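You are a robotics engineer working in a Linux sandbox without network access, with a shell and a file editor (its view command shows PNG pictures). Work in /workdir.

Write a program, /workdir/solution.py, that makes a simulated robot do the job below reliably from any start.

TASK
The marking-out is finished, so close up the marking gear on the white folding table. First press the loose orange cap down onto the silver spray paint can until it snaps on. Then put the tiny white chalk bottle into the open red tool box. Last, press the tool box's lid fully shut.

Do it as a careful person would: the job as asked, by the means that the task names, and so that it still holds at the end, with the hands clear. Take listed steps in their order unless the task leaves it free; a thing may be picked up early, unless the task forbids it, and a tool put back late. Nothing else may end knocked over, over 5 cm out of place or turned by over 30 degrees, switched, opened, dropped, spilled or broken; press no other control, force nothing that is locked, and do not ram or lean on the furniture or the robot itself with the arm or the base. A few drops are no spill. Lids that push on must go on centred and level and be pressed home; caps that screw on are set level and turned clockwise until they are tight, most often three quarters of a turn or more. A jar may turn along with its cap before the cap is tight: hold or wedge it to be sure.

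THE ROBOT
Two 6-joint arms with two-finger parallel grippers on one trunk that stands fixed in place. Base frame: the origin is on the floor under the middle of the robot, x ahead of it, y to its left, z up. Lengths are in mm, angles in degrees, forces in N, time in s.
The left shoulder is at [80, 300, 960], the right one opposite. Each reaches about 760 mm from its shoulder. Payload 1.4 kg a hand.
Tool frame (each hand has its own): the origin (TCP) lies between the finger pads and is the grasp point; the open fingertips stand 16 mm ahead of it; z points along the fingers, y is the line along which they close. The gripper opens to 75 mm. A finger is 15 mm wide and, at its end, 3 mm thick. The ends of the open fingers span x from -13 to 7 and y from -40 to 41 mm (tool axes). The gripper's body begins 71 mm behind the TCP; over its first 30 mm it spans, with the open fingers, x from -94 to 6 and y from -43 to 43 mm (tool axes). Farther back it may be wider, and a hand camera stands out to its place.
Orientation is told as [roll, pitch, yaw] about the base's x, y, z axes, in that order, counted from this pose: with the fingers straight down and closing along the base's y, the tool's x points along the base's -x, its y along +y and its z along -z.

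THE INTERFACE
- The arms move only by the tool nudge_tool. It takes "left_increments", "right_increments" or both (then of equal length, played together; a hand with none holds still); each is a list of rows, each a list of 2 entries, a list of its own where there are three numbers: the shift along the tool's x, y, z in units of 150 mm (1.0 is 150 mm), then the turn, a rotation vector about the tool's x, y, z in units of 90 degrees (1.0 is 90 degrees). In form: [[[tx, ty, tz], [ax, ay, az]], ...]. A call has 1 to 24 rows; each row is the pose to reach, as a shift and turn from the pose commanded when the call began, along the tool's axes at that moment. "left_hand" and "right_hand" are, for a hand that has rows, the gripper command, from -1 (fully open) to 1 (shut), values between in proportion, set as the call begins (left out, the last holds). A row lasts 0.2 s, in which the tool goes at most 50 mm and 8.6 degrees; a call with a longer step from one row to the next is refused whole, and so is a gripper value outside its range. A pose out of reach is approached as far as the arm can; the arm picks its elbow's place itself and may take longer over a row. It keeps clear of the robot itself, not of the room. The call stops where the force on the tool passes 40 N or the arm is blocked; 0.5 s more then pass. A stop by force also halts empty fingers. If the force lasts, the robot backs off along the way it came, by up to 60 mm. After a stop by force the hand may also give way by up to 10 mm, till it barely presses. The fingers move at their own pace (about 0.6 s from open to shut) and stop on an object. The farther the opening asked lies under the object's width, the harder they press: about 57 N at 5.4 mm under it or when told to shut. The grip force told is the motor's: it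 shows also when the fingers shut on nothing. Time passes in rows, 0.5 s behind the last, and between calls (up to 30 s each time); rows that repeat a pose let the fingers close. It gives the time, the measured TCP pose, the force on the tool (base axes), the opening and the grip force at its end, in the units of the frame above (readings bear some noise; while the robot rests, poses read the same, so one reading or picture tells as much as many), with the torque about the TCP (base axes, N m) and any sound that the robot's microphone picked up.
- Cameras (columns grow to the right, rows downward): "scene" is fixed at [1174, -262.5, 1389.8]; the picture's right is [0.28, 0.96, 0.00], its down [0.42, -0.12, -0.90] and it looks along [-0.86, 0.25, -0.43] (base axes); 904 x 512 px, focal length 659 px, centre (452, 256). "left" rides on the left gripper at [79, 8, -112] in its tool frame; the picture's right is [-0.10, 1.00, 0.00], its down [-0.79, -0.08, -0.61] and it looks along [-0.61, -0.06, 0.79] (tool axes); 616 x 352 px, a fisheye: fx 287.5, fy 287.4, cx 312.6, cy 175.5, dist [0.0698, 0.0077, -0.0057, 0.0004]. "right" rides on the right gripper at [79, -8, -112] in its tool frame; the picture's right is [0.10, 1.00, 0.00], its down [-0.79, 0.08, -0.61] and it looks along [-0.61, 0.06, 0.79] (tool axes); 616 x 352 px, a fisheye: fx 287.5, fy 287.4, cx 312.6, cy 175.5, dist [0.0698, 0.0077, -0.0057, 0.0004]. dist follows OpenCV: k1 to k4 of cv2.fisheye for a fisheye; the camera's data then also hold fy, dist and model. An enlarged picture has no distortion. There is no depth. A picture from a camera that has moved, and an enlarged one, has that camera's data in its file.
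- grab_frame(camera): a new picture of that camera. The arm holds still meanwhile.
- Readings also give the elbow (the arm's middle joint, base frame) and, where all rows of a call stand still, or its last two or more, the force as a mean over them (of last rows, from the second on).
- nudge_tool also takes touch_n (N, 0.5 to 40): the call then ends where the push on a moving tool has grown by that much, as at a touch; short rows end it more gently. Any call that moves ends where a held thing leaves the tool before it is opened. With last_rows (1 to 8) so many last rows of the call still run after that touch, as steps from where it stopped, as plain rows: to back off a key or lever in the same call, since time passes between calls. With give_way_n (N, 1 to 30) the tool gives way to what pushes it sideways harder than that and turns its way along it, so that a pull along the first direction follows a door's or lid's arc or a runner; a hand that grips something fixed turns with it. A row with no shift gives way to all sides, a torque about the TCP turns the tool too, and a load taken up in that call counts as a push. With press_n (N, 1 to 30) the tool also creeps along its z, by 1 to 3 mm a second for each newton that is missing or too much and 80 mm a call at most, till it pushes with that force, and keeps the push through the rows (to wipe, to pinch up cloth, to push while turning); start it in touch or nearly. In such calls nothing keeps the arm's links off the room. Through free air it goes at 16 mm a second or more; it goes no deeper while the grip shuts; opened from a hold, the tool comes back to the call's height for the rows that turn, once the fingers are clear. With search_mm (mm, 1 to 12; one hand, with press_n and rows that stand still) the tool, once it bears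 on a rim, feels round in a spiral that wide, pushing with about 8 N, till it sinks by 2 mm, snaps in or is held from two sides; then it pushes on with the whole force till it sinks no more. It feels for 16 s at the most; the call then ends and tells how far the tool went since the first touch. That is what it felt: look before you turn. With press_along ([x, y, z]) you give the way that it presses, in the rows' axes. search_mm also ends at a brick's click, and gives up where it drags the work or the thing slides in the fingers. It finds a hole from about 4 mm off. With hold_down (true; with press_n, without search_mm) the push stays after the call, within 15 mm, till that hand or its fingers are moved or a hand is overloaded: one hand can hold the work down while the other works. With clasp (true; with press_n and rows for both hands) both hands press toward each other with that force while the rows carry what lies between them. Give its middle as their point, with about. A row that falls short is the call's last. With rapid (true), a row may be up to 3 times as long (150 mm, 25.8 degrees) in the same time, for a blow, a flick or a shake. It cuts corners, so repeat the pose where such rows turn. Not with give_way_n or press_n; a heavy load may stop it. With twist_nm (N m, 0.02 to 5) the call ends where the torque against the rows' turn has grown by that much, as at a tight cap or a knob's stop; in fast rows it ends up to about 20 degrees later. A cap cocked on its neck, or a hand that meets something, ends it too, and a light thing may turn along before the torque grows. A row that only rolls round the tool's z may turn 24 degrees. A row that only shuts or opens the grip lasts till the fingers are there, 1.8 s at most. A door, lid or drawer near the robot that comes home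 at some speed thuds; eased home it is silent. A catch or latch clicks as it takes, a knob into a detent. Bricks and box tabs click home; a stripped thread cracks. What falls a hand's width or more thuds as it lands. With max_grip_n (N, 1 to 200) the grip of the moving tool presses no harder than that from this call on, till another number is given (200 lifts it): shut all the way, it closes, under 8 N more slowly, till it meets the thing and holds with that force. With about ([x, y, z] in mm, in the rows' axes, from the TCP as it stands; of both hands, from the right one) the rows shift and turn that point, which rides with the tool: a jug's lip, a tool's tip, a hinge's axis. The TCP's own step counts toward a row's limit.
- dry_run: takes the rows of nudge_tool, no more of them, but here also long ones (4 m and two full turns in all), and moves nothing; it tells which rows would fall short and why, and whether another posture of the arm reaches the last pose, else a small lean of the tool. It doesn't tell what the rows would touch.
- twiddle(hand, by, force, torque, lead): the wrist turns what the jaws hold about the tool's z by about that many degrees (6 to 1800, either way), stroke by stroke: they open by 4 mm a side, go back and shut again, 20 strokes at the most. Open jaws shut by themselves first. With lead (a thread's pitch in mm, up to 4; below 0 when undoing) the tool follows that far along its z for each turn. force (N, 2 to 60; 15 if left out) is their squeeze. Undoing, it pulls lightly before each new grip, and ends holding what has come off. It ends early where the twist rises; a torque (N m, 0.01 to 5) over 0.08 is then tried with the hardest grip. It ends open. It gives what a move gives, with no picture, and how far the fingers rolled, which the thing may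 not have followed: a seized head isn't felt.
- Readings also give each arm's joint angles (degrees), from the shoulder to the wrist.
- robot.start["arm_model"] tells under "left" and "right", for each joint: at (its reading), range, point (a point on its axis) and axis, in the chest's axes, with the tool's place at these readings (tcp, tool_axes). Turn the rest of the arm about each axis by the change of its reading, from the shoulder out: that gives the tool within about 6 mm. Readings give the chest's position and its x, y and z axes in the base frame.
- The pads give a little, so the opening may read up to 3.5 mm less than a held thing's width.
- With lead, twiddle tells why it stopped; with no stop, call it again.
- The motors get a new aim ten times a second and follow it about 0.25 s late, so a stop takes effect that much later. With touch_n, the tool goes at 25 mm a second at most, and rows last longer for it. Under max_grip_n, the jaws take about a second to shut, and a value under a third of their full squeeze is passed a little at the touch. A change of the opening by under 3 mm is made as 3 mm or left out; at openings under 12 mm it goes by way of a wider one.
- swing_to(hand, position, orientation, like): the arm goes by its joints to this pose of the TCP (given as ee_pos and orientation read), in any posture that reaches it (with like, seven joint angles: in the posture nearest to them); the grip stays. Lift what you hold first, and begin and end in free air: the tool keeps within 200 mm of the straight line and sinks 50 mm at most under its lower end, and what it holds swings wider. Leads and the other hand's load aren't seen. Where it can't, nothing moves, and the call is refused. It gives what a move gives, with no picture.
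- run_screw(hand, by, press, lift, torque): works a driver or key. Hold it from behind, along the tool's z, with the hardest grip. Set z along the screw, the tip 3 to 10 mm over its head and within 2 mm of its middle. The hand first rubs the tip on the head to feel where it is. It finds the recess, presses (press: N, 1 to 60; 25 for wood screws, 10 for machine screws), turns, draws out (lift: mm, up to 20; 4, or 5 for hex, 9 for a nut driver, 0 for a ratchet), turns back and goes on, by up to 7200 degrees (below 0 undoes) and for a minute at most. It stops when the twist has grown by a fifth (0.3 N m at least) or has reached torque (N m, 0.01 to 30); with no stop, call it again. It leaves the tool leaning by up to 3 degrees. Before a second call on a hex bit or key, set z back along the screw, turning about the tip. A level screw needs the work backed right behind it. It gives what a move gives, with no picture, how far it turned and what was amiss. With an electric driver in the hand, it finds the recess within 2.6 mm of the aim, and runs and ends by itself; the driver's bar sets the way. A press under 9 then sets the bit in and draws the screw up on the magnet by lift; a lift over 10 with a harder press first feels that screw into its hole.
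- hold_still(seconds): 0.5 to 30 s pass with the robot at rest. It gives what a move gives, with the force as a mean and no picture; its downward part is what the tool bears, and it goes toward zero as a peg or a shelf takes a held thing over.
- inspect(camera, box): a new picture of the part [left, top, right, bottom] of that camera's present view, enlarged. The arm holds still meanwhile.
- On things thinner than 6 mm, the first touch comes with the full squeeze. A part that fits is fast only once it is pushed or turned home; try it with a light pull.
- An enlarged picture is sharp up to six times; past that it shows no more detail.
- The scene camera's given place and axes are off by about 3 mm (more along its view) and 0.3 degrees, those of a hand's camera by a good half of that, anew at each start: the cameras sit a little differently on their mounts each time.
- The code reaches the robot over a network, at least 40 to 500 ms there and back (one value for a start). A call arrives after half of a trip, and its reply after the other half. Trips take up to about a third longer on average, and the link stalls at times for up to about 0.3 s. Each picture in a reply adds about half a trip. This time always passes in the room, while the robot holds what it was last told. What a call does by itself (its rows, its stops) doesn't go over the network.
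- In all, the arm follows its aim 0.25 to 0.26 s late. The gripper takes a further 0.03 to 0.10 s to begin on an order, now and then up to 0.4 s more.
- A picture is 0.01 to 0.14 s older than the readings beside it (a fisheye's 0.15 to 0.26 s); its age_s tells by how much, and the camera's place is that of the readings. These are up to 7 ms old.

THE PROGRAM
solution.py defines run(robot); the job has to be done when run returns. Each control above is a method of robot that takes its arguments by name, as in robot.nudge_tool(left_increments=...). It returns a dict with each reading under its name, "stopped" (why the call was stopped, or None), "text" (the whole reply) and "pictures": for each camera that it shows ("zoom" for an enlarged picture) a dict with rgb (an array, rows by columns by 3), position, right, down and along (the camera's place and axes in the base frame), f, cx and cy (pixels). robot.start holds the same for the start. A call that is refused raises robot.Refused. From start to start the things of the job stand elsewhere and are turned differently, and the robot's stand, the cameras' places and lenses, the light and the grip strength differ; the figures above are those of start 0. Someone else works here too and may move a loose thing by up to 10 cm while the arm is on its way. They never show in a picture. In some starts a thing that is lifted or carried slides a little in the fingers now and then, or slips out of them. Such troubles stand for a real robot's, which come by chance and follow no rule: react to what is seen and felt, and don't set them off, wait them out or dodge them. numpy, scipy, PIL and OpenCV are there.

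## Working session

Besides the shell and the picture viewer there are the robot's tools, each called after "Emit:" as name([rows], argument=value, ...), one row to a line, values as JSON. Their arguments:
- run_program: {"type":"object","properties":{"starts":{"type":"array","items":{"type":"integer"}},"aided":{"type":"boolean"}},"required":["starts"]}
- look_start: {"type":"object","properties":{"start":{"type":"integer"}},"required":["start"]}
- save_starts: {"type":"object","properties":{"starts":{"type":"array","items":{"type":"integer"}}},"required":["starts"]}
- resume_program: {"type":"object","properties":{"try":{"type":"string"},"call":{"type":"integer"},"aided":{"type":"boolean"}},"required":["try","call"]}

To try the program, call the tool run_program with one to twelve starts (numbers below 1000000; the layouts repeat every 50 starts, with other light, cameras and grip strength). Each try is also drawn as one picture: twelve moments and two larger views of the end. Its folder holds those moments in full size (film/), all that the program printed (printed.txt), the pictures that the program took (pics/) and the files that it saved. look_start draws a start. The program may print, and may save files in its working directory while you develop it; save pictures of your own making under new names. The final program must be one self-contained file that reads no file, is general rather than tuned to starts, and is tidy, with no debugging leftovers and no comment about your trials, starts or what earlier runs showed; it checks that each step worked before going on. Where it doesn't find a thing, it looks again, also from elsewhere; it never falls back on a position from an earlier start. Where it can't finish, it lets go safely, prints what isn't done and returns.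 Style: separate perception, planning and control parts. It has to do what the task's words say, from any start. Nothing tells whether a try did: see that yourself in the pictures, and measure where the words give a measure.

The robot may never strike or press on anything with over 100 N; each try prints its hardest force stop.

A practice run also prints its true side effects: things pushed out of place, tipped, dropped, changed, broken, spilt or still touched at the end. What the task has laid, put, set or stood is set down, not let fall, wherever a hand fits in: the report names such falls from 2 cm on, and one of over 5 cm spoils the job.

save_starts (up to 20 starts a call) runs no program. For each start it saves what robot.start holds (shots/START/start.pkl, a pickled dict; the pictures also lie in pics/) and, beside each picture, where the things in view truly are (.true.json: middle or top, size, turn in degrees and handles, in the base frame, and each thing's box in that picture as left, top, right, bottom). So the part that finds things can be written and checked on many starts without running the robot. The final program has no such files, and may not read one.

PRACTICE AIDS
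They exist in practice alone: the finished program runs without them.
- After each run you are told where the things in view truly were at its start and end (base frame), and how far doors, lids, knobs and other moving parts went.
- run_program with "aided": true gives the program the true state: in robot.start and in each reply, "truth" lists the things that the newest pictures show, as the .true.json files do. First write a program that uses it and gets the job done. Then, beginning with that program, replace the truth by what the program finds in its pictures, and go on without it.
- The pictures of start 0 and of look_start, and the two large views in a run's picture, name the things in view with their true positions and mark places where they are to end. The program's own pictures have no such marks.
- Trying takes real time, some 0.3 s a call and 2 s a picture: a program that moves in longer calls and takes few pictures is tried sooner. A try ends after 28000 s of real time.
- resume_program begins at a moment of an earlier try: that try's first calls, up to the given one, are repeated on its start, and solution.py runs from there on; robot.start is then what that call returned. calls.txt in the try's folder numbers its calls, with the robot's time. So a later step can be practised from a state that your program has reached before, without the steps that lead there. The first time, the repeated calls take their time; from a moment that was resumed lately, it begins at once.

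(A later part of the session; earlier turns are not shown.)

```bash
cd /workdir; cat runs/016_start3/debug.txt | head -60; cat runs/016_start3/printed.txt | head -30; wc -l src/*.py dev/dbg.py devlib.py; cat mk.sh
```

```text
[0 10s] box tool box [536.2 -31.6 360.3 105. ] err [6.2 8.4 0. ] 0.55(0.6) 0.45(0.4) 0.66(0.4) [-1.1 -2.9  0.6 -0.2  0.  -0. ] [ 2.   0.7 -0.4 -1.5 -1.   0.1] [ 2.8  9.2  0.5  0.8 -1.6  0.1]
[9 12s] check tool box [535.7 -38.1 360.9 105. ] err [5.7 1.9 0. ] 0.57(0.9) 0.65(0.3) 0.71(0.5) [-0.3 -0.6  0.5 -0.2  0.   0. ] [ 2.   1.3  2.1 -0.6  0.7  3.2] [-1.1  0.9  1.   0.8 -1.5  1.2]
[9 19s] found cap [260.1 100.4 740.    0.    0. ] err [0.1 0.4 0. ] 1.04(1.0) 1.02(1.0) 1.06(1.0)
[9 31s] found can [380.7  80.5 740.    0.    0. ] err [1.7 1.5 0.5] 0.48(1.0) 0.57(0.7) 0.51(0.5)
[9 43s] found bottle [297.1 -48.  740.    0.    0. ] err [2.1 1.  0.5] 0.53(1.0) 0.43(1.0) 0.57(1.0)
[9 46s] plan left [24.0, 24.0] 30 [262.3 101.4 778. ] z[-0.0, -0.5, -0.87]
[16 49s] check tool box [536.8 -38.  360.4 105. ] err [6.8 2.  0. ] 0.59(0.9) 0.73(0.2) 0.82(0.2) [-0.3 -1.7  1.8 -0.3  0.  -0. ] [-0.3 -0.   0.1  0.  -0.1 -0. ] [ 0.7  2.   2.5 -0.7  0.2 -0.2]
[16 49s] check cap [262.  100.5 740.    0.    0. ] err [2.  0.5 0. ] 1.05(1.0) 1.02(1.0) 1.06(1.0)
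[16 49s] check can [380.8  79.4 740.    0.    0. ] err [1.8 0.4 0.5] 0.51(1.0) 0.61(0.9) 0.51(0.1)
[16 50s] check bottle [296.9 -49.4 740.    0.    0. ] err [ 1.9 -0.4  0.5] 0.56(1.0) 0.49(1.0) 0.66(1.0)
[16 52s] plan left [24.0, 24.0] 30 [262.  100.5 778. ] z[-0.0, -0.5, -0.87]
[21 54s] check tool box [536.6 -38.1 360.5 105. ] err [6.6 1.9 0. ] 0.59(0.9) 0.70(0.2) 0.82(0.2) [-0.2 -1.3  1.4 -0.3  0.  -0. ] [-0.1 -0.3 -0.8 -0.1  0.  -0.3] [ 0.3  1.6  1.4 -0.3  0.2 -0. ]
[21 54s] check cap [262.2 100.6 740.    0.    0. ] err [2.2 0.6 0. ] 1.04(1.0) 1.02(1.0) 1.06(1.0)
[21 54s] check can [380.9  79.5 740.    0.    0. ] err [1.9 0.5 0.5] 0.48(1.0) 0.59(0.9) 0.40(0.1)
[21 55s] check bottle [296.9 -49.3 740.    0.    0. ] err [ 1.9 -0.3  0.5] 0.54(1.0) 0.46(1.0) 0.65(1.0)
[21 56s] plan left [24.0, 24.0] 30 [262.2 100.6 778. ] z[-0.0, -0.5, -0.87]
[26 59s] check tool box [536.8 -37.8 360.5 105. ] err [6.8 2.2 0. ] 0.59(0.9) 0.70(0.2) 0.82(0.2) [-0.  -1.   1.8 -0.3  0.  -0. ] [-0.3  0.1  0.3  0.  -0.1 -0.1] [ 0.3  0.8 -0.3 -0.  -0.  -0. ]
[26 59s] check cap [262.5 101.3 740.    0.    0. ] err [2.5 1.3 0. ] 1.04(1.0) 1.01(1.0) 1.07(1.0)
[26 59s] check can [381.1  80.  740.    0.    0. ] err [2.1 1.  0.5] 0.48(1.0) 0.60(0.9) 0.48(0.1)
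[26 59s] check bottle [297.2 -48.5 740.    0.    0. ] err [2.2 0.5 0.5] 0.56(1.0) 0.46(1.0) 0.60(1.0)
[26 60s] plan left [24.0, 24.0] 30 [262.5 101.3 778. ] z[-0.0, -0.5, -0.87]
[31 62s] check tool box [536.7 -37.6 360.5 105. ] err [6.7 2.4 0. ] 0.59(0.9) 0.70(0.2) 0.82(0.2) [ 0.1 -0.8  1.6 -0.3  0.  -0. ] [ 0.   0.2  0.1  0.  -0.  -0. ] [-0.1  0.5 -0.1 -0.   0.  -0. ]
[31 63s] check cap [262.5 101.5 740.    0.    0. ] err [2.5 1.5 0. ] 1.04(1.0) 1.01(1.0) 1.06(1.0)
[31 63s] check can [381.1  80.2 740.    0.    0. ] err [2.1 1.2 0.5] 0.47(1.0) 0.60(0.9) 0.47(0.1)
[31 63s] check bottle [297.3 -48.2 740.    0.    0. ] err [2.3 0.8 0.5] 0.56(1.0) 0.43(1.0) 0.63(1.0)
[31 65s] plan left [24.0, 24.0] 30 [262.5 101.5 778. ] z[-0.0, -0.5, -0.87]
[36 68s] check tool box [536.7 -37.4 360.6 105. ] err [6.7 2.6 0. ] 0.59(0.9) 0.71(0.2) 0.82(0.2) [ 0.1 -0.3  1.7 -0.3  0.  -0. ] [-0.1  0.2 -0.1 -0.  -0.   0.1] [-0.   0.1  0.1 -0.  -0.   0. ]
[36 68s] check cap [262.4 101.6 740.    0.    0. ] err [2.4 1.6 0. ] 1.05(1.0) 1.02(1.0) 1.06(1.0)
[36 68s] check can [381.   80.4 740.    0.    0. ] err [2.  1.4 0.5] 0.48(1.0) 0.60(0.9) 0.46(0.1)
[36 68s] check bottle [297.2 -48.1 740.    0.    0. ] err [2.2 0.9 0.5] 0.56(1.0) 0.44(1.0) 0.63(1.0)
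[36 71s] plan left [24.0, 24.0] 30 [262.4 101.6 778. ] z[-0.0, -0.5, -0.87]
[36 71s] end
cap_can: the right hand has no free way
cap_can: the right hand has no free way
cap_can: the right hand has no free way
cap_can: the right hand has no free way
cap_can: the right hand has no free way
cap_can: the right hand has no free way
Stopped: it went wrong too often. Not done: press the cap onto the can; put the chalk bottle into the tool box; press the lid shut.
  152 src/10_geometry.py
  206 src/20_shapes.py
  387 src/30_perception.py
  502 src/40_planning.py
  139 src/50_control.py
  353 src/60_job.py
   37 dev/dbg.py
   55 devlib.py
 1831 total
#!/bin/sh
cd /workdir && cat src/[1-6]*.py dev/dbg.py > solution.py && python -m pyflakes solution.py 2>/dev/null; python -m py_compile solution.py
```

```bash
cd /workdir; cat src/10_geometry.py src/20_shapes.py
```

```text
"""Cap the spray can, put the chalk bottle into the tool box and press its lid shut.

Parts: geometry, shapes, perception, planning, control, and the job that ties them together.
Lengths are in mm; poses are 4 x 4 matrices in the base frame unless a name says otherwise.
"""
import collections
import contextlib
import copy
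import functools
import itertools

import cv2
import numpy as np
from scipy import ndimage
from scipy.spatial import ConvexHull
from scipy.spatial.transform import Rotation

# =============================================================================================
# Geometry
# =============================================================================================

UP = np.array([0.0, 0.0, 1.0])
FINGERS_DOWN = np.diag([-1.0, 1.0, -1.0])


def unit(vectors):
    return vectors / (np.linalg.norm(vectors, axis=-1, keepdims=True) + 1e-12)


def rotation(degrees):
    """The matrix of a rotation vector given in degrees."""
    return Rotation.from_rotvec(np.radians(degrees)).as_matrix()


def rotation_vector(matrix):
    return np.degrees(Rotation.from_matrix(matrix).as_rotvec())


def frame(position=(0, 0, 0), axes=None):
    pose = np.eye(4)
    pose[:3, 3] = position
    if axes is not None:
        pose[:3, :3] = axes
    return pose


def inverse(pose):
    return np.linalg.inv(pose)


def carry(pose, points):
    return np.asarray(points, float) @ pose[:3, :3].T + pose[:3, 3]


def shifted(pose, shift):
    return frame(shift) @ pose


def turned_about(point, degrees):
    """The motion that turns about a point by a rotation vector."""
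    return frame(point, rotation(degrees)) @ frame(-np.asarray(point, float))


def apart(one, other):
    """Distance and angle between two poses."""
    return (np.linalg.norm(one[:3, 3] - other[:3, 3]),
            np.linalg.norm(rotation_vector(one[:3, :3].T @ other[:3, :3])))


def between(one, other, share):
    turn = rotation_vector(one[:3, :3].T @ other[:3, :3])
    return frame(one[:3, 3] + share * (other[:3, 3] - one[:3, 3]), one[:3, :3] @ rotation(share * turn))


def aimed(position, heading, lean, roll=0.0):
    """A tool pose whose fingers lean from straight down toward a heading."""
    axes = rotation([0, 0, heading]) @ rotation([0, -lean, 0]) @ FINGERS_DOWN @ rotation([0, 0, roll])
    return frame(position, axes)


def bearing(vector):
    return np.degrees(np.arctan2(vector[1], vector[0]))


def circle(radius, height, count=40):
    angles = np.arange(count) * 2 * np.pi / count
    return np.c_[radius * np.cos(angles), radius * np.sin(angles), np.full(count, float(height))]


class Solid:
    """A convex body, given by points whose hull it is."""

    def __init__(self, points):
        points = np.asarray(points, float)
        hull = ConvexHull(points)
        self.corners = points[hull.vertices]
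        self.planes = np.unique(hull.equations.round(4), axis=0)
        ends, faces = [], []
        for face, (corners, neighbours) in enumerate(zip(hull.simplices, hull.neighbors)):
            for k, other in enumerate(neighbours):
                if other > face and hull.equations[face, :3] @ hull.equations[other, :3] < 1 - 1e-7:
                    ends.append(points[np.delete(corners, k)])
                    faces.append(hull.equations[[face, other]])
        self.ends, self.faces = np.array(ends), np.array(faces)

    @classmethod
    def block(cls, *spans):
        return cls(list(itertools.product(*spans)))

    @classmethod
    def lathed(cls, *rings, count=40):
        return cls(np.vstack([circle(radius, height, count) for radius, height in rings]))

    def hides(self, eye, points, slack=0.0):
        """Which points lie behind the body, grown by slack, as seen from the eye."""
        height = self.planes[:, :3] @ eye + self.planes[:, 3] - slack
        slope = (points - eye) @ self.planes[:, :3].T
        share = -height / np.where(np.abs(slope) < 1e-9, 1e-9, slope)
        enters = np.where(slope < 0, share, 0.0).max(axis=1)
        leaves = np.where(slope >= 0, share, 1.0).min(axis=1)
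        return enters < np.minimum(leaves, 1.0)

    def outline(self, eye, spacing):
        """Points of the silhouette, each with the outward normal that is square to the line of sight."""
        facing = self.faces[..., :3] @ eye + self.faces[..., 3] > 0
        rim = facing[:, 0] != facing[:, 1]
        ends, outward = self.ends[rim], self.faces[rim, :, :3].sum(axis=1)
        lengths = np.linalg.norm(ends[:, 1] - ends[:, 0], axis=1)
        counts = np.diff(np.round(np.r_[0, np.cumsum(lengths)] / spacing)).astype(int)
        edge = np.repeat(np.arange(len(ends)), counts)
        share = (np.arange(len(edge)) - np.repeat(np.cumsum(counts) - counts, counts) + 0.5) / counts[edge]
        along = ends[edge, 1] - ends[edge, 0]
        points = ends[edge, 0] + share[:, None] * along
        normals = unit(np.cross(along, points - eye))
        return points, normals * np.sign((normals * outward[edge]).sum(axis=1, keepdims=True))


class Hoop:
    """A circle drawn on a lathed body: a rim or the border of a band, seen where its surface faces the eye."""

    def __init__(self, radius, height, facing=(1.0, 0.0), across=(0.0, 1.0)):
        self.radius, self.height, self.facing, self.across = radius, height, facing, across

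    def outline(self, eye, spacing):
        points = circle(self.radius, self.height, max(12, int(2 * np.pi * self.radius / spacing)))
        radial = unit(points * [1, 1, 0])
        normals = unit(np.cross(np.cross(UP, radial), points - eye))
        normals *= np.sign((normals * (self.across[0] * radial + self.across[1] * UP)).sum(axis=1, keepdims=True))
        seen = (unit(self.facing[0] * radial + self.facing[1] * UP) * unit(eye - points)).sum(axis=1) > 0.15
        return points[seen], normals[seen]


# =============================================================================================
# Shapes of the things and of the robot
# =============================================================================================

TABLE_Z = 740.0
CAP_RADIUS, CAP_HEIGHT = 33.0, 56.0
CAN_RADIUS, CAN_SHOULDER, CAN_HEIGHT = 33.0, 166.5, 205.0
BOTTLE_RADIUS, BOTTLE_HEIGHT = 17.0, 75.0
BOX_HALF_DEPTH, BOX_HALF_WIDTH, BOX_HEIGHT, BOX_FLOOR = 104.0, 200.0, 123.0, 5.0
HINGE = np.array([106.0, 0.0, 124.0])
LID_LENGTH, LID_DEPTH, LID_OPEN = 210.0, 57.0, 105.0
HANDLE = np.array([-106.0, 0.0, 71.0])
FULL_OPENING = 75.0

# A tint weighs red, green and blue so that the sum falls outward across an edge; ANY takes every edge.
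ANY = np.zeros(3)
ORANGE = np.array([0.75, -0.15, -0.6])
RED = np.array([0.8, -0.5, -0.3])
BLUE = np.array([-0.9, -0.1, 0.5])
DARK = np.array([-0.33, -0.34, -0.33])


def looks_orange(red, green, blue):
    return (red > 1.5 * green) & (red > 2.3 * blue + 10) & (green - blue > 0.08 * red)


def looks_red(red, green, blue):
    return (red > 1.7 * np.maximum(green, blue) + 8) & (green - blue < 0.1 * red)


def looks_dark_or_red(red, green, blue):
    return (red + green + blue < 220) | looks_red(red, green, blue)


def lattice(*spans):
    return np.array(list(itertools.product(*(np.linspace(*span) for span in spans))))


def rounded_plate(low, high, half_width, radius, height):
    """Points round a rectangle with rounded corners."""
    return np.vstack([circle(radius, height, 16) + [x, y, 0] for x in (low + radius, high - radius)
                      for y in (radius - half_width, half_width - radius)])


def tray(low, high, half_width, base, rim, wall=5.0):
    """The bottom and four walls of an open box."""
    along, across, upward = (low, high), (-half_width, half_width), (base, rim)
    return [Solid.block(along, across, (base, base + wall * np.sign(rim - base))),
            Solid.block((low, low + wall), across, upward), Solid.block((high - wall, high), across, upward),
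            Solid.block(along, (-half_width, wall - half_width), upward),
            Solid.block(along, (half_width - wall, half_width), upward)]


class Thing:
    """A lathed thing. Its state is its foot's place and its tilt (a rotation vector about x and y).

    Marks are the edges that a camera sees of it, as (link, Solid or Hoop, tint), and patches its colours,
    as (link, inner points, colour test). Hulls are what the arm must avoid.
    """

    name, marks, patches, hulls = "", [], [], []
    radius = height = 0.0
    least_clearness = 0.2

    def __init__(self, x, y):
        self.state = np.array([x, y, TABLE_Z, 0.0, 0.0])

    def links(self, state=None):
        state = self.state if state is None else state
        return [frame(state[:3], rotation([state[3], state[4], 0]))]

    @property
    def expected(self):
        return self.state.copy()

    @property
    def pose(self):
        return self.links()[0]

    @property
    def foot(self):
        return self.pose[:3, 3]

    @property
    def axis(self):
        return self.pose[:3, 2]

    @property
    def middle(self):
        return self.foot + self.axis * self.height / 2

    @property
    def on_its_side(self):
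        return abs(self.axis[2]) < 0.7

    @property
    def freedom(self):
        """How far a fit may move each part of the state of a thing that rests on the table."""
        return np.array([15.0, 15.0, 0, 10 * self.on_its_side, 10 * self.on_its_side])

    def put(self, pose):
        swing = np.cross(UP, pose[:3, 2])
        tilt = unit(swing + [1e-9, 0, 0]) * np.degrees(np.arctan2(np.linalg.norm(swing), pose[2, 2]))
        self.state = np.r_[pose[:3, 3], tilt[:2]]
        return self

    @classmethod
    def lying(cls):
        """The thing on its side, in each of several directions."""
        return [cls(0, 0).put(frame([0, 0, TABLE_Z + cls.radius], rotation([0, 0, heading]) @ rotation([0, 90, 0])))
                for heading in range(0, 360, 20)]

    def screens(self):
        links = self.links()
        return [(links[link], shape) for link, shape, _ in self.marks if isinstance(shape, Solid)]

    def obstacles(self):
        links = self.links()
        return [(links[link], solid) for link, solid in self.hulls]


class Cap(Thing):
    name, radius, height = "cap", CAP_RADIUS, CAP_HEIGHT
    marks = [(0, Solid.lathed((radius, 0), (radius, height - 1), (radius - 1, height), count=60), ORANGE)]
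    patches = [(0, np.vstack([circle(radius - 8, 8, 6), circle(radius - 8, height - 8, 6)]), looks_orange)]
    hulls = [(0, Solid.lathed((radius + 0.5, 0), (radius + 0.5, height), count=16))]


class Can(Thing):
    name, radius, height = "can", CAN_RADIUS, CAN_HEIGHT
    marks = [(0, Solid.lathed((radius, 0), (radius, CAN_SHOULDER), count=60), ANY),
             (0, Solid.lathed((27.5, CAN_SHOULDER), (11.5, 190.5)), ANY),
             (0, Solid.lathed((6, 190.5), (6, height), count=20), ANY),
             (0, Hoop(radius, CAN_SHOULDER), ANY),
             (0, Hoop(27.5, CAN_SHOULDER, facing=(0.8, 0.6), across=(1, 0)), ANY),
             (0, Hoop(11.5, 190.5, facing=(0.8, 0.6), across=(1, 0)), ANY),
             (0, Hoop(radius, 53.0), ORANGE),
             (0, Hoop(radius, 50.0, across=(0, -1)), ORANGE)]
    hulls = [(0, Solid.lathed((radius + 0.5, 0), (radius + 0.5, CAN_SHOULDER), (7, height), count=16))]


class Bottle(Thing):
    name, radius, height = "bottle", BOTTLE_RADIUS, BOTTLE_HEIGHT
    marks = [(0, Solid.lathed((15, 0), (radius, 2.5), (radius, 49), (15.5, 54), (11, 58.5), count=30), ANY),
             (0, Solid.lathed((11, 59), (11, 74), (10, height), count=24), ANY),
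             (0, Hoop(radius, 39.5), BLUE),
             (0, Hoop(radius, 27.0, across=(0, -1)), BLUE)]
    hulls = [(0, Solid.lathed((radius, 0), (radius, 52), (11, height), count=12))]


class ToolBox(Thing):
    """Its state is x, y, the heading from its front toward its hinge, and the lid's angle."""

    name, height = "tool box", BOX_HEIGHT + LID_LENGTH
    freedom = np.array([20.0, 20.0, 8.0, 0])
    marks = [(0, Solid(np.vstack([rounded_plate(inset - BOX_HALF_DEPTH, BOX_HALF_DEPTH - inset,
                                                BOX_HALF_WIDTH - inset, 12, z)
                                  for inset, z in ((4, 0), (1, 5), (1, BOX_HEIGHT))])), DARK),
             (1, Solid(np.vstack([rounded_plate(inset - LID_LENGTH, -2 - inset, BOX_HALF_WIDTH - inset, 12, z)
                                  for inset, z in ((0, 0), (1, LID_DEPTH - 10), (4, LID_DEPTH - 3),
                                                   (11, LID_DEPTH))])), RED)]
    patches = [(0, lattice((-85, 85, 2), (-180, 180, 5), (20, 100, 2)), looks_dark_or_red),
               (1, lattice((-190, -25, 4), (-180, 180, 7), (10, 45, 2)), looks_red)]
    hulls = ([(0, solid) for solid in tray(-BOX_HALF_DEPTH, BOX_HALF_DEPTH, BOX_HALF_WIDTH, 0, BOX_HEIGHT)]
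             + [(0, Solid.block((-BOX_HALF_DEPTH - 7, -BOX_HALF_DEPTH), (-160, 160), (0, BOX_HEIGHT)))]
             + [(1, solid) for solid in tray(-LID_LENGTH, -2, BOX_HALF_WIDTH, LID_DEPTH, 0)]
             + [(1, Solid.block((-LID_LENGTH - 10, -LID_LENGTH), (-135, 135), (-8, 35))),
                (1, Solid([(HANDLE[0] + x, side * y, z) for x in (-11, 11) for side in (-1, 1)
                           for y, z in ((85, LID_DEPTH), (65, HANDLE[2] + 6))]))])

    def __init__(self, x, y, heading, angle=LID_OPEN):
        self.state = np.array([x, y, heading, angle], float)

    @property
    def angle(self):
        return self.state[3]

    @angle.setter
    def angle(self, angle):
        self.state[3] = angle

    def contains(self, thing):
        x, y, z = carry(inverse(self.pose), thing.middle)
        return abs(x) < BOX_HALF_DEPTH and abs(y) < BOX_HALF_WIDTH and z < BOX_HEIGHT

    def links(self, state=None):
        x, y, heading, angle = self.state if state is None else state
        body = frame([x, y, TABLE_Z], rotation([0, 0, heading]))
        return [body, body @ frame(HINGE, rotation([0, angle, 0]))]


def finger_corners(opening):
    """Both fingers as convex pieces in the tool frame: the blade and the shelf that carries it."""
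    blade = np.array([(6, 0, 16), (-8, 0, 16), (6, 3, 16), (-8, 3, 16),
                      (7, 0, -55), (7, 24, -55), (-62, 0, -48), (-62, 22, -55)], float)
    shelf = np.array([(x, y, z) for x, z in ((7, -55), (7, -72), (-94, -57), (-94, -72), (-55, -45))
                      for y in (0, 24)], float)
    return [(piece + [0, opening / 2, 0]) * [1, side, 1] for side in (-1, 1) for piece in (blade, shelf)]


def gripper_solids(opening):
    return [Solid(piece) for piece in finger_corners(opening)] + [
        Solid.block((-94, 7), (-43, 43), (-100, -60)), Solid.block((-75, -13), (-31, 31), (-275, -100)),
        Solid.block((-143, -75), (-32, 32), (-203, -134))]
```

```bash
cd /workdir; cat src/30_perception.py
```

```text
# =============================================================================================
# Perception
# =============================================================================================

COLOUR_WEIGHT = 0.25
SCENE_DOUBT = (3.0, 0.3)  # mm and degrees by which the fixed camera is off
BOX_ZONE = np.array([380.0, -300]), np.array([800.0, 260])
WIDE = (25, 20, 15, 11, 8, 6, 4, 3, 2, 1.5)
NARROW = (8, 6, 4, 3, 2, 2, 1.5, 1.5)


class View:
    """A picture with its camera. The state corrects the camera's assumed pose: a shift, then a turn.

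    doubt tells how far off that pose may be, and motion is what is already known of its error. A hand's
    camera turns about the pivot and has the hand's solids as screens; balls stand for the arms.
    """

    expected = np.zeros(6)

    def __init__(self, picture, doubt, motion=np.eye(4), pivot=None, screens=(), balls=np.zeros((0, 4))):
        self.image = cv2.GaussianBlur(picture["rgb"].astype(np.float32), (0, 0), 0.7)
        self.size = np.array(self.image.shape[1::-1])
        self.focal = np.array([picture["f"], picture.get("fy", picture["f"])])
        self.centre = np.array([picture["cx"], picture["cy"]]) - 0.5
        self.fisheye = picture["dist"] if picture.get("model") == "fisheye" else None
        axes = Rotation.from_matrix(np.array([picture[k] for k in ("right", "down", "along")]).T).as_matrix()
        self.assumed = motion @ frame(picture["position"], axes)
        self.pivot = self.assumed[:3, 3] if pivot is None else pivot
        self.doubt, self.own_screens, self.balls = np.repeat(doubt, 3), list(screens), balls
        self.state = np.zeros(6)
        self.fields = {}

    def correction(self, state=None):
        state = self.state if state is None else state
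        return frame(state[:3]) @ turned_about(self.pivot, state[3:])

    @property
    def pose(self):
        return self.correction() @ self.assumed

    @property
    def eye(self):
        return self.pose[:3, 3]

    def pixels(self, points):
        local = carry(inverse(self.pose), points)
        if self.fisheye is None:
            return local[..., :2] / np.maximum(local[..., 2:], 1e-3) * self.focal + self.centre
        angle = np.minimum(np.arctan2(np.linalg.norm(local[..., :2], axis=-1), local[..., 2]), 1.5)
        bent = angle * np.polyval([*self.fisheye[::-1], 1], angle ** 2)
        return unit(local[..., :2]) * bent[..., None] * self.focal + self.centre

    def rays(self, pixels):
        flat = (np.asarray(pixels, float) - self.centre) / self.focal
        if self.fisheye is None:
            return unit(np.c_[flat, np.ones(len(flat))]) @ self.pose[:3, :3].T
        angle = bent = np.linalg.norm(flat, axis=1)
        for _ in range(8):
            angle = bent / np.polyval([*self.fisheye[::-1], 1], angle ** 2)
        return np.c_[unit(flat) * np.sin(angle)[:, None], np.cos(angle)] @ self.pose[:3, :3].T

    def holds(self, pixels, border=3):
        inside = ((pixels >= border) & (pixels < self.size - 1 - border)).all(axis=-1)
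        if self.fisheye is not None:
            inside &= np.linalg.norm((pixels - self.centre) / self.focal, axis=-1) < 1.1
        return inside

    def hidden(self, points, screens=(), slack=3.0):
        """Which points are behind the robot's own parts or behind the given placed solids."""
        eye = self.eye
        sight, centres = points - eye, self.balls[:, :3] - eye
        along = np.clip(unit(sight) @ centres.T, 0, None)
        covered = ((centres ** 2).sum(axis=1) - along ** 2 < (self.balls[:, 3] + slack) ** 2) & (
            along < np.linalg.norm(sight, axis=1, keepdims=True))
        return covered.any(axis=1) | behind(eye, points, self.hand_screens() + list(screens), slack)

    def hand_screens(self):
        return [(self.correction() @ pose, solid) for pose, solid in self.own_screens]

    def clear(self):
        """The mask of pixels that show the room and not the robot's own hand."""
        coarse = np.stack(np.meshgrid(*(np.arange(1.5, side, 4) for side in self.size)), axis=-1)
        pixels = coarse.reshape(-1, 2)
        clear = self.holds(pixels) & ~behind(self.eye, self.eye + 500 * self.rays(pixels), self.hand_screens(), 3)
        return cv2.resize(clear.reshape(coarse.shape[:2]).astype(np.float32), tuple(self.size.tolist()))

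    def field(self, tint, blur):
        """Where a tint falls off, as vectors; for ANY, how edges run, as vectors of twice their angle."""
        key = (*tint, blur)
        if key not in self.fields:
            right, down = (cv2.Sobel(self.image, cv2.CV_32F, *order) / 4 for order in ((1, 0), (0, 1)))
            if np.any(tint):
                field = -np.dstack([right @ tint, down @ tint])
                field /= np.linalg.norm(field, axis=2, keepdims=True) + 10
            else:
                field = np.dstack([(right ** 2 - down ** 2).mean(axis=2), 2 * (right * down).mean(axis=2)])
                field /= (right ** 2 + down ** 2).mean(axis=2, keepdims=True) + 25
            self.fields[key] = cv2.GaussianBlur((field * self.clear[..., None]).astype(np.float32), (0, 0), blur)
        return self.fields[key]

    def shade(self, test):
        """The mask of pixels that pass a colour test."""
        if test not in self.fields:
            self.fields[test] = test(*self.image.transpose(2, 0, 1)) * self.clear
        return self.fields[test]


def behind(eye, points, screens, slack):
    hidden = np.zeros(len(points), bool)
    for pose, solid in screens:
        back = inverse(pose)
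        hidden |= solid.hides(carry(back, eye), carry(back, points), slack)
    return hidden


def sample(image, pixels, border=cv2.BORDER_REPLICATE):
    return cv2.remap(image, np.ascontiguousarray(pixels, np.float32), None, cv2.INTER_LINEAR, borderMode=border)


class Contour:
    """The edges of a thing that a view should show: points, outward normals and tints."""

    def __init__(self, view, thing, others=(), spacing=3.0, clip=True):
        links, eye = thing.links(), view.eye
        step = max(spacing * np.linalg.norm(thing.foot + 60 * UP - eye) / view.focal[0], 0.8)
        pieces = []
        for link, shape, tint in thing.marks:
            points, normals = shape.outline(carry(inverse(links[link]), eye), step)
            pieces.append(np.c_[carry(links[link], points), normals @ links[link][:3, :3].T,
                                np.tile(np.r_[tint, link], (len(points), 1))])
        rows = np.vstack(pieces)
        rows = rows[~behind(eye, rows[:, :3], thing.screens(), -0.4)]
        self.whole = len(rows)
        if clip:
            rows = rows[view.holds(view.pixels(rows[:, :3]))]
            screens = [screen for other in others if other is not thing for screen in other.obstacles()]
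            rows = rows[~view.hidden(rows[:, :3], screens)]
        self.points, self.normals, self.tints, self.link = rows[:, :3], rows[:, 3:6], rows[:, 6:9], rows[:, 9]
        self.pixels = view.pixels(self.points)
        sight = unit(self.points - eye)
        along = unit(view.pixels(self.points + 0.1 * np.cross(self.normals, sight)) - self.pixels)
        outward = view.pixels(self.points + 0.1 * self.normals) - self.pixels
        across = along[:, ::-1] * [1, -1]
        gain = (across * outward).sum(axis=1) / 0.1
        self.across, self.gain = across * np.sign(gain)[:, None], np.abs(gain)

    def __len__(self):
        return len(self.points)

    def match(self, view, reach):
        """For each point the offset in pixels to the likeliest edge within reach, and that edge's strength."""
        steps = np.arange(-np.ceil(reach) - 2, np.ceil(reach) + 2.1, 0.5)
        line = self.pixels[:, None] + steps[:, None] * self.across[:, None]
        side = (self.across[:, ::-1] * [1.2, -1.2])[:, None]
        colours = sum(sample(view.image, line + k * side) for k in (-1, 0, 1)) / 3
        fall = colours[:, :-2] - colours[:, 2:]
        tinted = self.tints.any(axis=1)[:, None]
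        strength = np.where(tinted, np.einsum("nsc,nc->ns", fall, self.tints), np.sqrt((fall ** 2).mean(axis=2)))
        before, here, after = strength[:, :-2], strength[:, 1:-1], strength[:, 2:]
        peak = (here >= before) & (here > after) & (here > 1.5)
        offsets = steps[2:-2] + 0.25 * (after - before) / np.maximum(2 * here - before - after, 1e-6) * peak
        merit = peak * here / (np.abs(here) + 12) * np.exp(-0.5 * (offsets / (0.7 * reach)) ** 2)
        best = np.arange(len(self)), merit.argmax(axis=1)
        return offsets[best], np.where(peak[best], here[best], 0.0)

    def likeness(self, view, pixels, blur):
        """How well the picture's edges agree with this contour at each of many sets of pixels."""
        total = np.zeros(len(pixels))
        for tint in np.unique(self.tints, axis=0):
            mine = (self.tints == tint).all(axis=1)
            right, down = self.across[mine].T
            wanted = np.c_[right, down] if tint.any() else np.c_[right ** 2 - down ** 2, 2 * right * down]
            seen = sample(view.field(tint, blur), pixels[:, mine], cv2.BORDER_CONSTANT)
            total += seen.reshape(len(pixels), -1) @ wanted.ravel()
        return total / max(len(self), 1)


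def point_rates(body, links_of, contour, free):
    """How fast each contour point moves across its edge, in pixels per unit of each free part of the state."""
    rates = np.zeros((len(contour), len(free)))
    backs = [inverse(link) for link in links_of(body.state)]
    for column, index in enumerate(free):
        for number, link in enumerate(links_of(body.state + 0.01 * (np.arange(len(body.state)) == index))):
            mine = (contour.link == number) | (len(backs) == 1)
            moved = carry(link @ backs[number], contour.points[mine]) - contour.points[mine]
            rates[mine, column] = (moved * contour.normals[mine]).sum(axis=1) * contour.gain[mine] / 0.01
    return rates


def adjust(views, things, doubts, others=(), reaches=NARROW):
    """Move views and things until the things' contours lie on the pictures' edges.

    doubts maps each view or thing that may move to the standard deviations of its present state.
    """
    free = {body: np.flatnonzero(doubt) for body, doubt in doubts.items()}
    ends = np.cumsum([len(indices) for indices in free.values()])
    columns = {body: slice(end - len(free[body]), end) for body, end in zip(free, ends)}
    prior = np.concatenate([np.asarray(doubts[body], float)[free[body]] for body in free]) ** -2
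    first = np.concatenate([body.expected[free[body]] for body in free])
    normal = np.diag(prior)
    for reach in reaches:
        rates, offsets, trust = [], [], []
        for view, thing in itertools.product(views, things):
            contour = Contour(view, thing, [*things, *others])
            if len(contour) < 6:
                continue
            offset, strength = contour.match(view, reach)
            rate = np.zeros((len(contour), ends[-1]))
            if thing in free:
                rate[:, columns[thing]] = point_rates(thing, thing.links, contour, free[thing])
            if view in free:
                rate[:, columns[view]] = -point_rates(view, lambda s: [view.correction(s)], contour, free[view])
            rates.append(rate)
            offsets.append(offset)
            trust.append(strength / (strength + 6) / max(1.0, len(contour) / 150))
        if not rates:
            break
        rates, offsets, trust = np.vstack(rates), np.concatenate(offsets), np.concatenate(trust)
        drift = np.concatenate([body.state[free[body]] for body in free]) - first
        step, scale = np.zeros(ends[-1]), reach
        for _ in range(4):
            weight = trust / (1 + ((offsets - rates @ step) / scale) ** 2) ** 2 / (0.7 + 0.3 * reach) ** 2
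            normal = rates.T @ (weight[:, None] * rates) + np.diag(prior)
            step = np.linalg.solve(normal, rates.T @ (weight * offsets) - prior * drift)
            scale = max(0.7 * scale, 0.8)
        for body in free:
            body.state[free[body]] += step[columns[body]]
    return np.sqrt(np.diag(np.linalg.inv(normal)))


def colouring(view, thing, shifts=np.zeros((1, 3))):
    """The share of a thing's patches that have their colour, for each shift of the thing."""
    links = thing.links()
    seen = [sample(view.shade(test), view.pixels(carry(links[link], points) + shifts[:, None]), cv2.BORDER_CONSTANT)
            for link, points, test in thing.patches]
    return np.hstack(seen).mean(axis=1) if seen else np.zeros(len(shifts))


def evidence(view, thing, others=()):
    """How strongly a view shows the thing where it is thought to be, and how much of it should be in sight.

    The first is about 0 where nothing like the thing is, and grows in proportion to the second.
    """
    contour = Contour(view, thing, others)
    if len(contour) < 6:
        return 0.0, 0.0
    in_sight = len(contour) / contour.whole
    edges = contour.likeness(view, contour.pixels[None], 0.8)[0] * in_sight
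    return float(edges + COLOUR_WEIGHT * min(colouring(view, thing)[0], in_sight)), in_sight


def square_grid(low, high, step):
    counts = np.ceil((np.asarray(high) - low) / step).astype(int)
    spans = [a + (np.arange(n) + 0.5) * (b - a) / n for a, b, n in zip(low, high, counts)]
    return np.array(list(itertools.product(*spans))), (np.asarray(high) - low) / counts


def sweep(view, thing, low, high, blur):
    """Slide a thing over a part of the table. Returns rows of (merit, state), the best of each cell."""
    thing, rows = copy.deepcopy(thing), []
    distance = max(view.eye[2] - TABLE_Z, np.linalg.norm(np.clip(view.eye[:2], low, high) - view.eye[:2]))
    centres, cell = square_grid(low, high, 0.22 * distance)
    for thing.state[:2] in centres:
        pixel = np.linalg.norm(thing.foot - view.eye) / view.focal[0]
        contour = Contour(view, thing, spacing=max(3.0, thing.height / pixel / 25), clip=False)
        if len(contour) < 6 or not view.holds(contour.pixels).any():
            continue
        shifts = np.pad(square_grid(-cell / 2, cell / 2, 1.5 * blur * pixel)[0], ((0, 0), (0, 1)))
        merit = contour.likeness(view, view.pixels(contour.points + shifts[:, None]), blur)
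        merit += COLOUR_WEIGHT * colouring(view, thing, shifts)
        rows.append(np.r_[merit.max(), thing.state[:2] + shifts[merit.argmax(), :2], thing.state[2:]])
    return rows


def find(guesses, sources, views, zone, known=(), blur=1.5, tries=5):
    """Search a zone of the table in the source views for a thing in any of the guessed attitudes.

    Returns the candidate that all views bear out best, and leaves them aligned with it and the known things.
    """
    candidates = []
    for view in sources:
        rows = [row for guess in guesses for row in sweep(view, guess, *zone, blur)]
        candidates += [row[1:] for row in sorted(rows, key=lambda row: -row[0])[:tries]]
    before = [view.state for view in views]
    most, best, after = -np.inf, None, before
    for candidate in candidates:
        thing = copy.copy(guesses[0])
        thing.state = candidate
        for view, state in zip(views, before):
            view.state = state.copy()
        doubts = {thing: thing.freedom, **{view: view.doubt for view in views}}
        adjust(views, [thing, *known], doubts, reaches=NARROW if known else WIDE)
        merit = sum(sum(evidence(view, one, [thing, *known])[0] for one in [thing, *known])
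                    - 0.006 * np.sum((view.state / view.doubt) ** 2) for view in views)
        if merit > most:
            most, best, after = merit, thing, [view.state for view in views]
    for view, state in zip(views, after):
        view.state = state
    return best


class Scene:
    """What is known of the things, kept up to date from views. Lost ones are not where they were last seen."""

    def __init__(self):
        self.box, self.cap, self.can, self.bottle = self.things = ToolBox(0, 0, 0), Cap(0, 0), Can(0, 0), Bottle(0, 0)
        self.lost = set(self.things)
        self.held = self.held_from = None

    def standing(self):
        return [thing for thing in self.things if thing not in self.lost and thing is not self.held]

    def zone(self):
        """The part of the table where the small things may be."""
        x, y = self.box.state[:2]
        return np.array([165.0, y - BOX_HALF_WIDTH - 60]), np.array([x + BOX_HALF_DEPTH, y + BOX_HALF_WIDTH + 220])

    def clearness(self, thing, views):
        """The best evidence for a thing per share of it in sight; None where too little of it is in sight."""
        shown = [evidence(view, thing, self.standing()) for view in views]
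        return max((found / in_sight for found, in_sight in shown if in_sight > 0.35), default=None)

    def search_box(self, views):
        """Find the box; the first view is the fixed camera's."""
        guesses = [ToolBox(0, 0, heading, self.box.angle) for heading in range(0, 360, 12)]
        found = find(guesses, views[:1], views, BOX_ZONE, blur=3.0, tries=14)
        DBG("box", self.box, found, views, self)
        if found is not None and (self.clearness(found, views) or 0) > found.least_clearness:
            self.box.state = found.state
            self.lost.discard(self.box)

    def search(self, thing, views, fallen):
        """Find a small thing; one that may have fallen is also sought on its side."""
        guesses = [type(thing)(0, 0)] + (thing.lying() if fallen else [])
        found = find(guesses, views, views, self.zone(), self.standing())
        DBG("found", thing, found, views, self)
        if found is not None and (self.clearness(found, views) or 0) > found.least_clearness:
            thing.state = found.state
            self.lost.discard(thing)
            self.align(views, 5.0)

    def align(self, views, play):
        """Fit the views and, by about play mm, the standing things to each other."""
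        doubts = {thing: thing.freedom * play / 15 for thing in self.standing()}
        adjust(views, self.standing(), {**doubts, **{view: view.doubt for view in views}})

    def update(self, views, play):
        """Align new views, and take as lost each thing that they do not show in its place."""
        adjust(views, self.standing(), {view: view.doubt for view in views}, reaches=WIDE)
        self.align(views, play)
        for thing in self.standing():
            clearness = self.clearness(thing, views)
            DBG("check", thing, thing, views, self)
            if clearness is not None and clearness < 0.6 * thing.least_clearness:
                self.lost.add(thing)

    def measure_lid(self, views):
        """Find the lid's angle anew."""
        def shown(angle):
            self.box.angle = angle
            return sum(evidence(view, self.box)[0] for view in views)

        self.box.angle = max(np.linspace(0, LID_OPEN, 36), key=shown)
        doubts = {view: view.doubt for view in views}
        adjust(views, self.standing(), {self.box: [6, 6, 2, 6], **doubts}, reaches=WIDE[2:])
        return self.box.angle

    def measure_held(self, view):
        """Fit the held thing, which may have slid in the fingers, and tell how clearly it shows."""
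        adjust([view], [self.held], {self.held: [5, 5, 5, 6, 6]}, reaches=(36, 28) + WIDE)
        found, in_sight = evidence(view, self.held)
        DBG("held", self.held, self.held, [view], self)
        return found / max(in_sight, 0.1)


def working_window(view, scene):
    """The part of a picture, as left, top, right and bottom, that shows the box and the table before it."""
    low, high = scene.zone()
    corners = lattice((low[0], high[0], 2), (low[1], high[1] - 100, 2), (TABLE_Z, TABLE_Z + CAN_HEIGHT, 2))
    links = scene.box.links()
    corners = np.vstack([corners, *(carry(links[link], solid.corners) for link, solid in scene.box.hulls)])
    pixels = view.pixels(corners)
    return np.clip([pixels.min(axis=0) - 12, pixels.max(axis=0) + 12], 0, view.size).astype(int).ravel().tolist()
```

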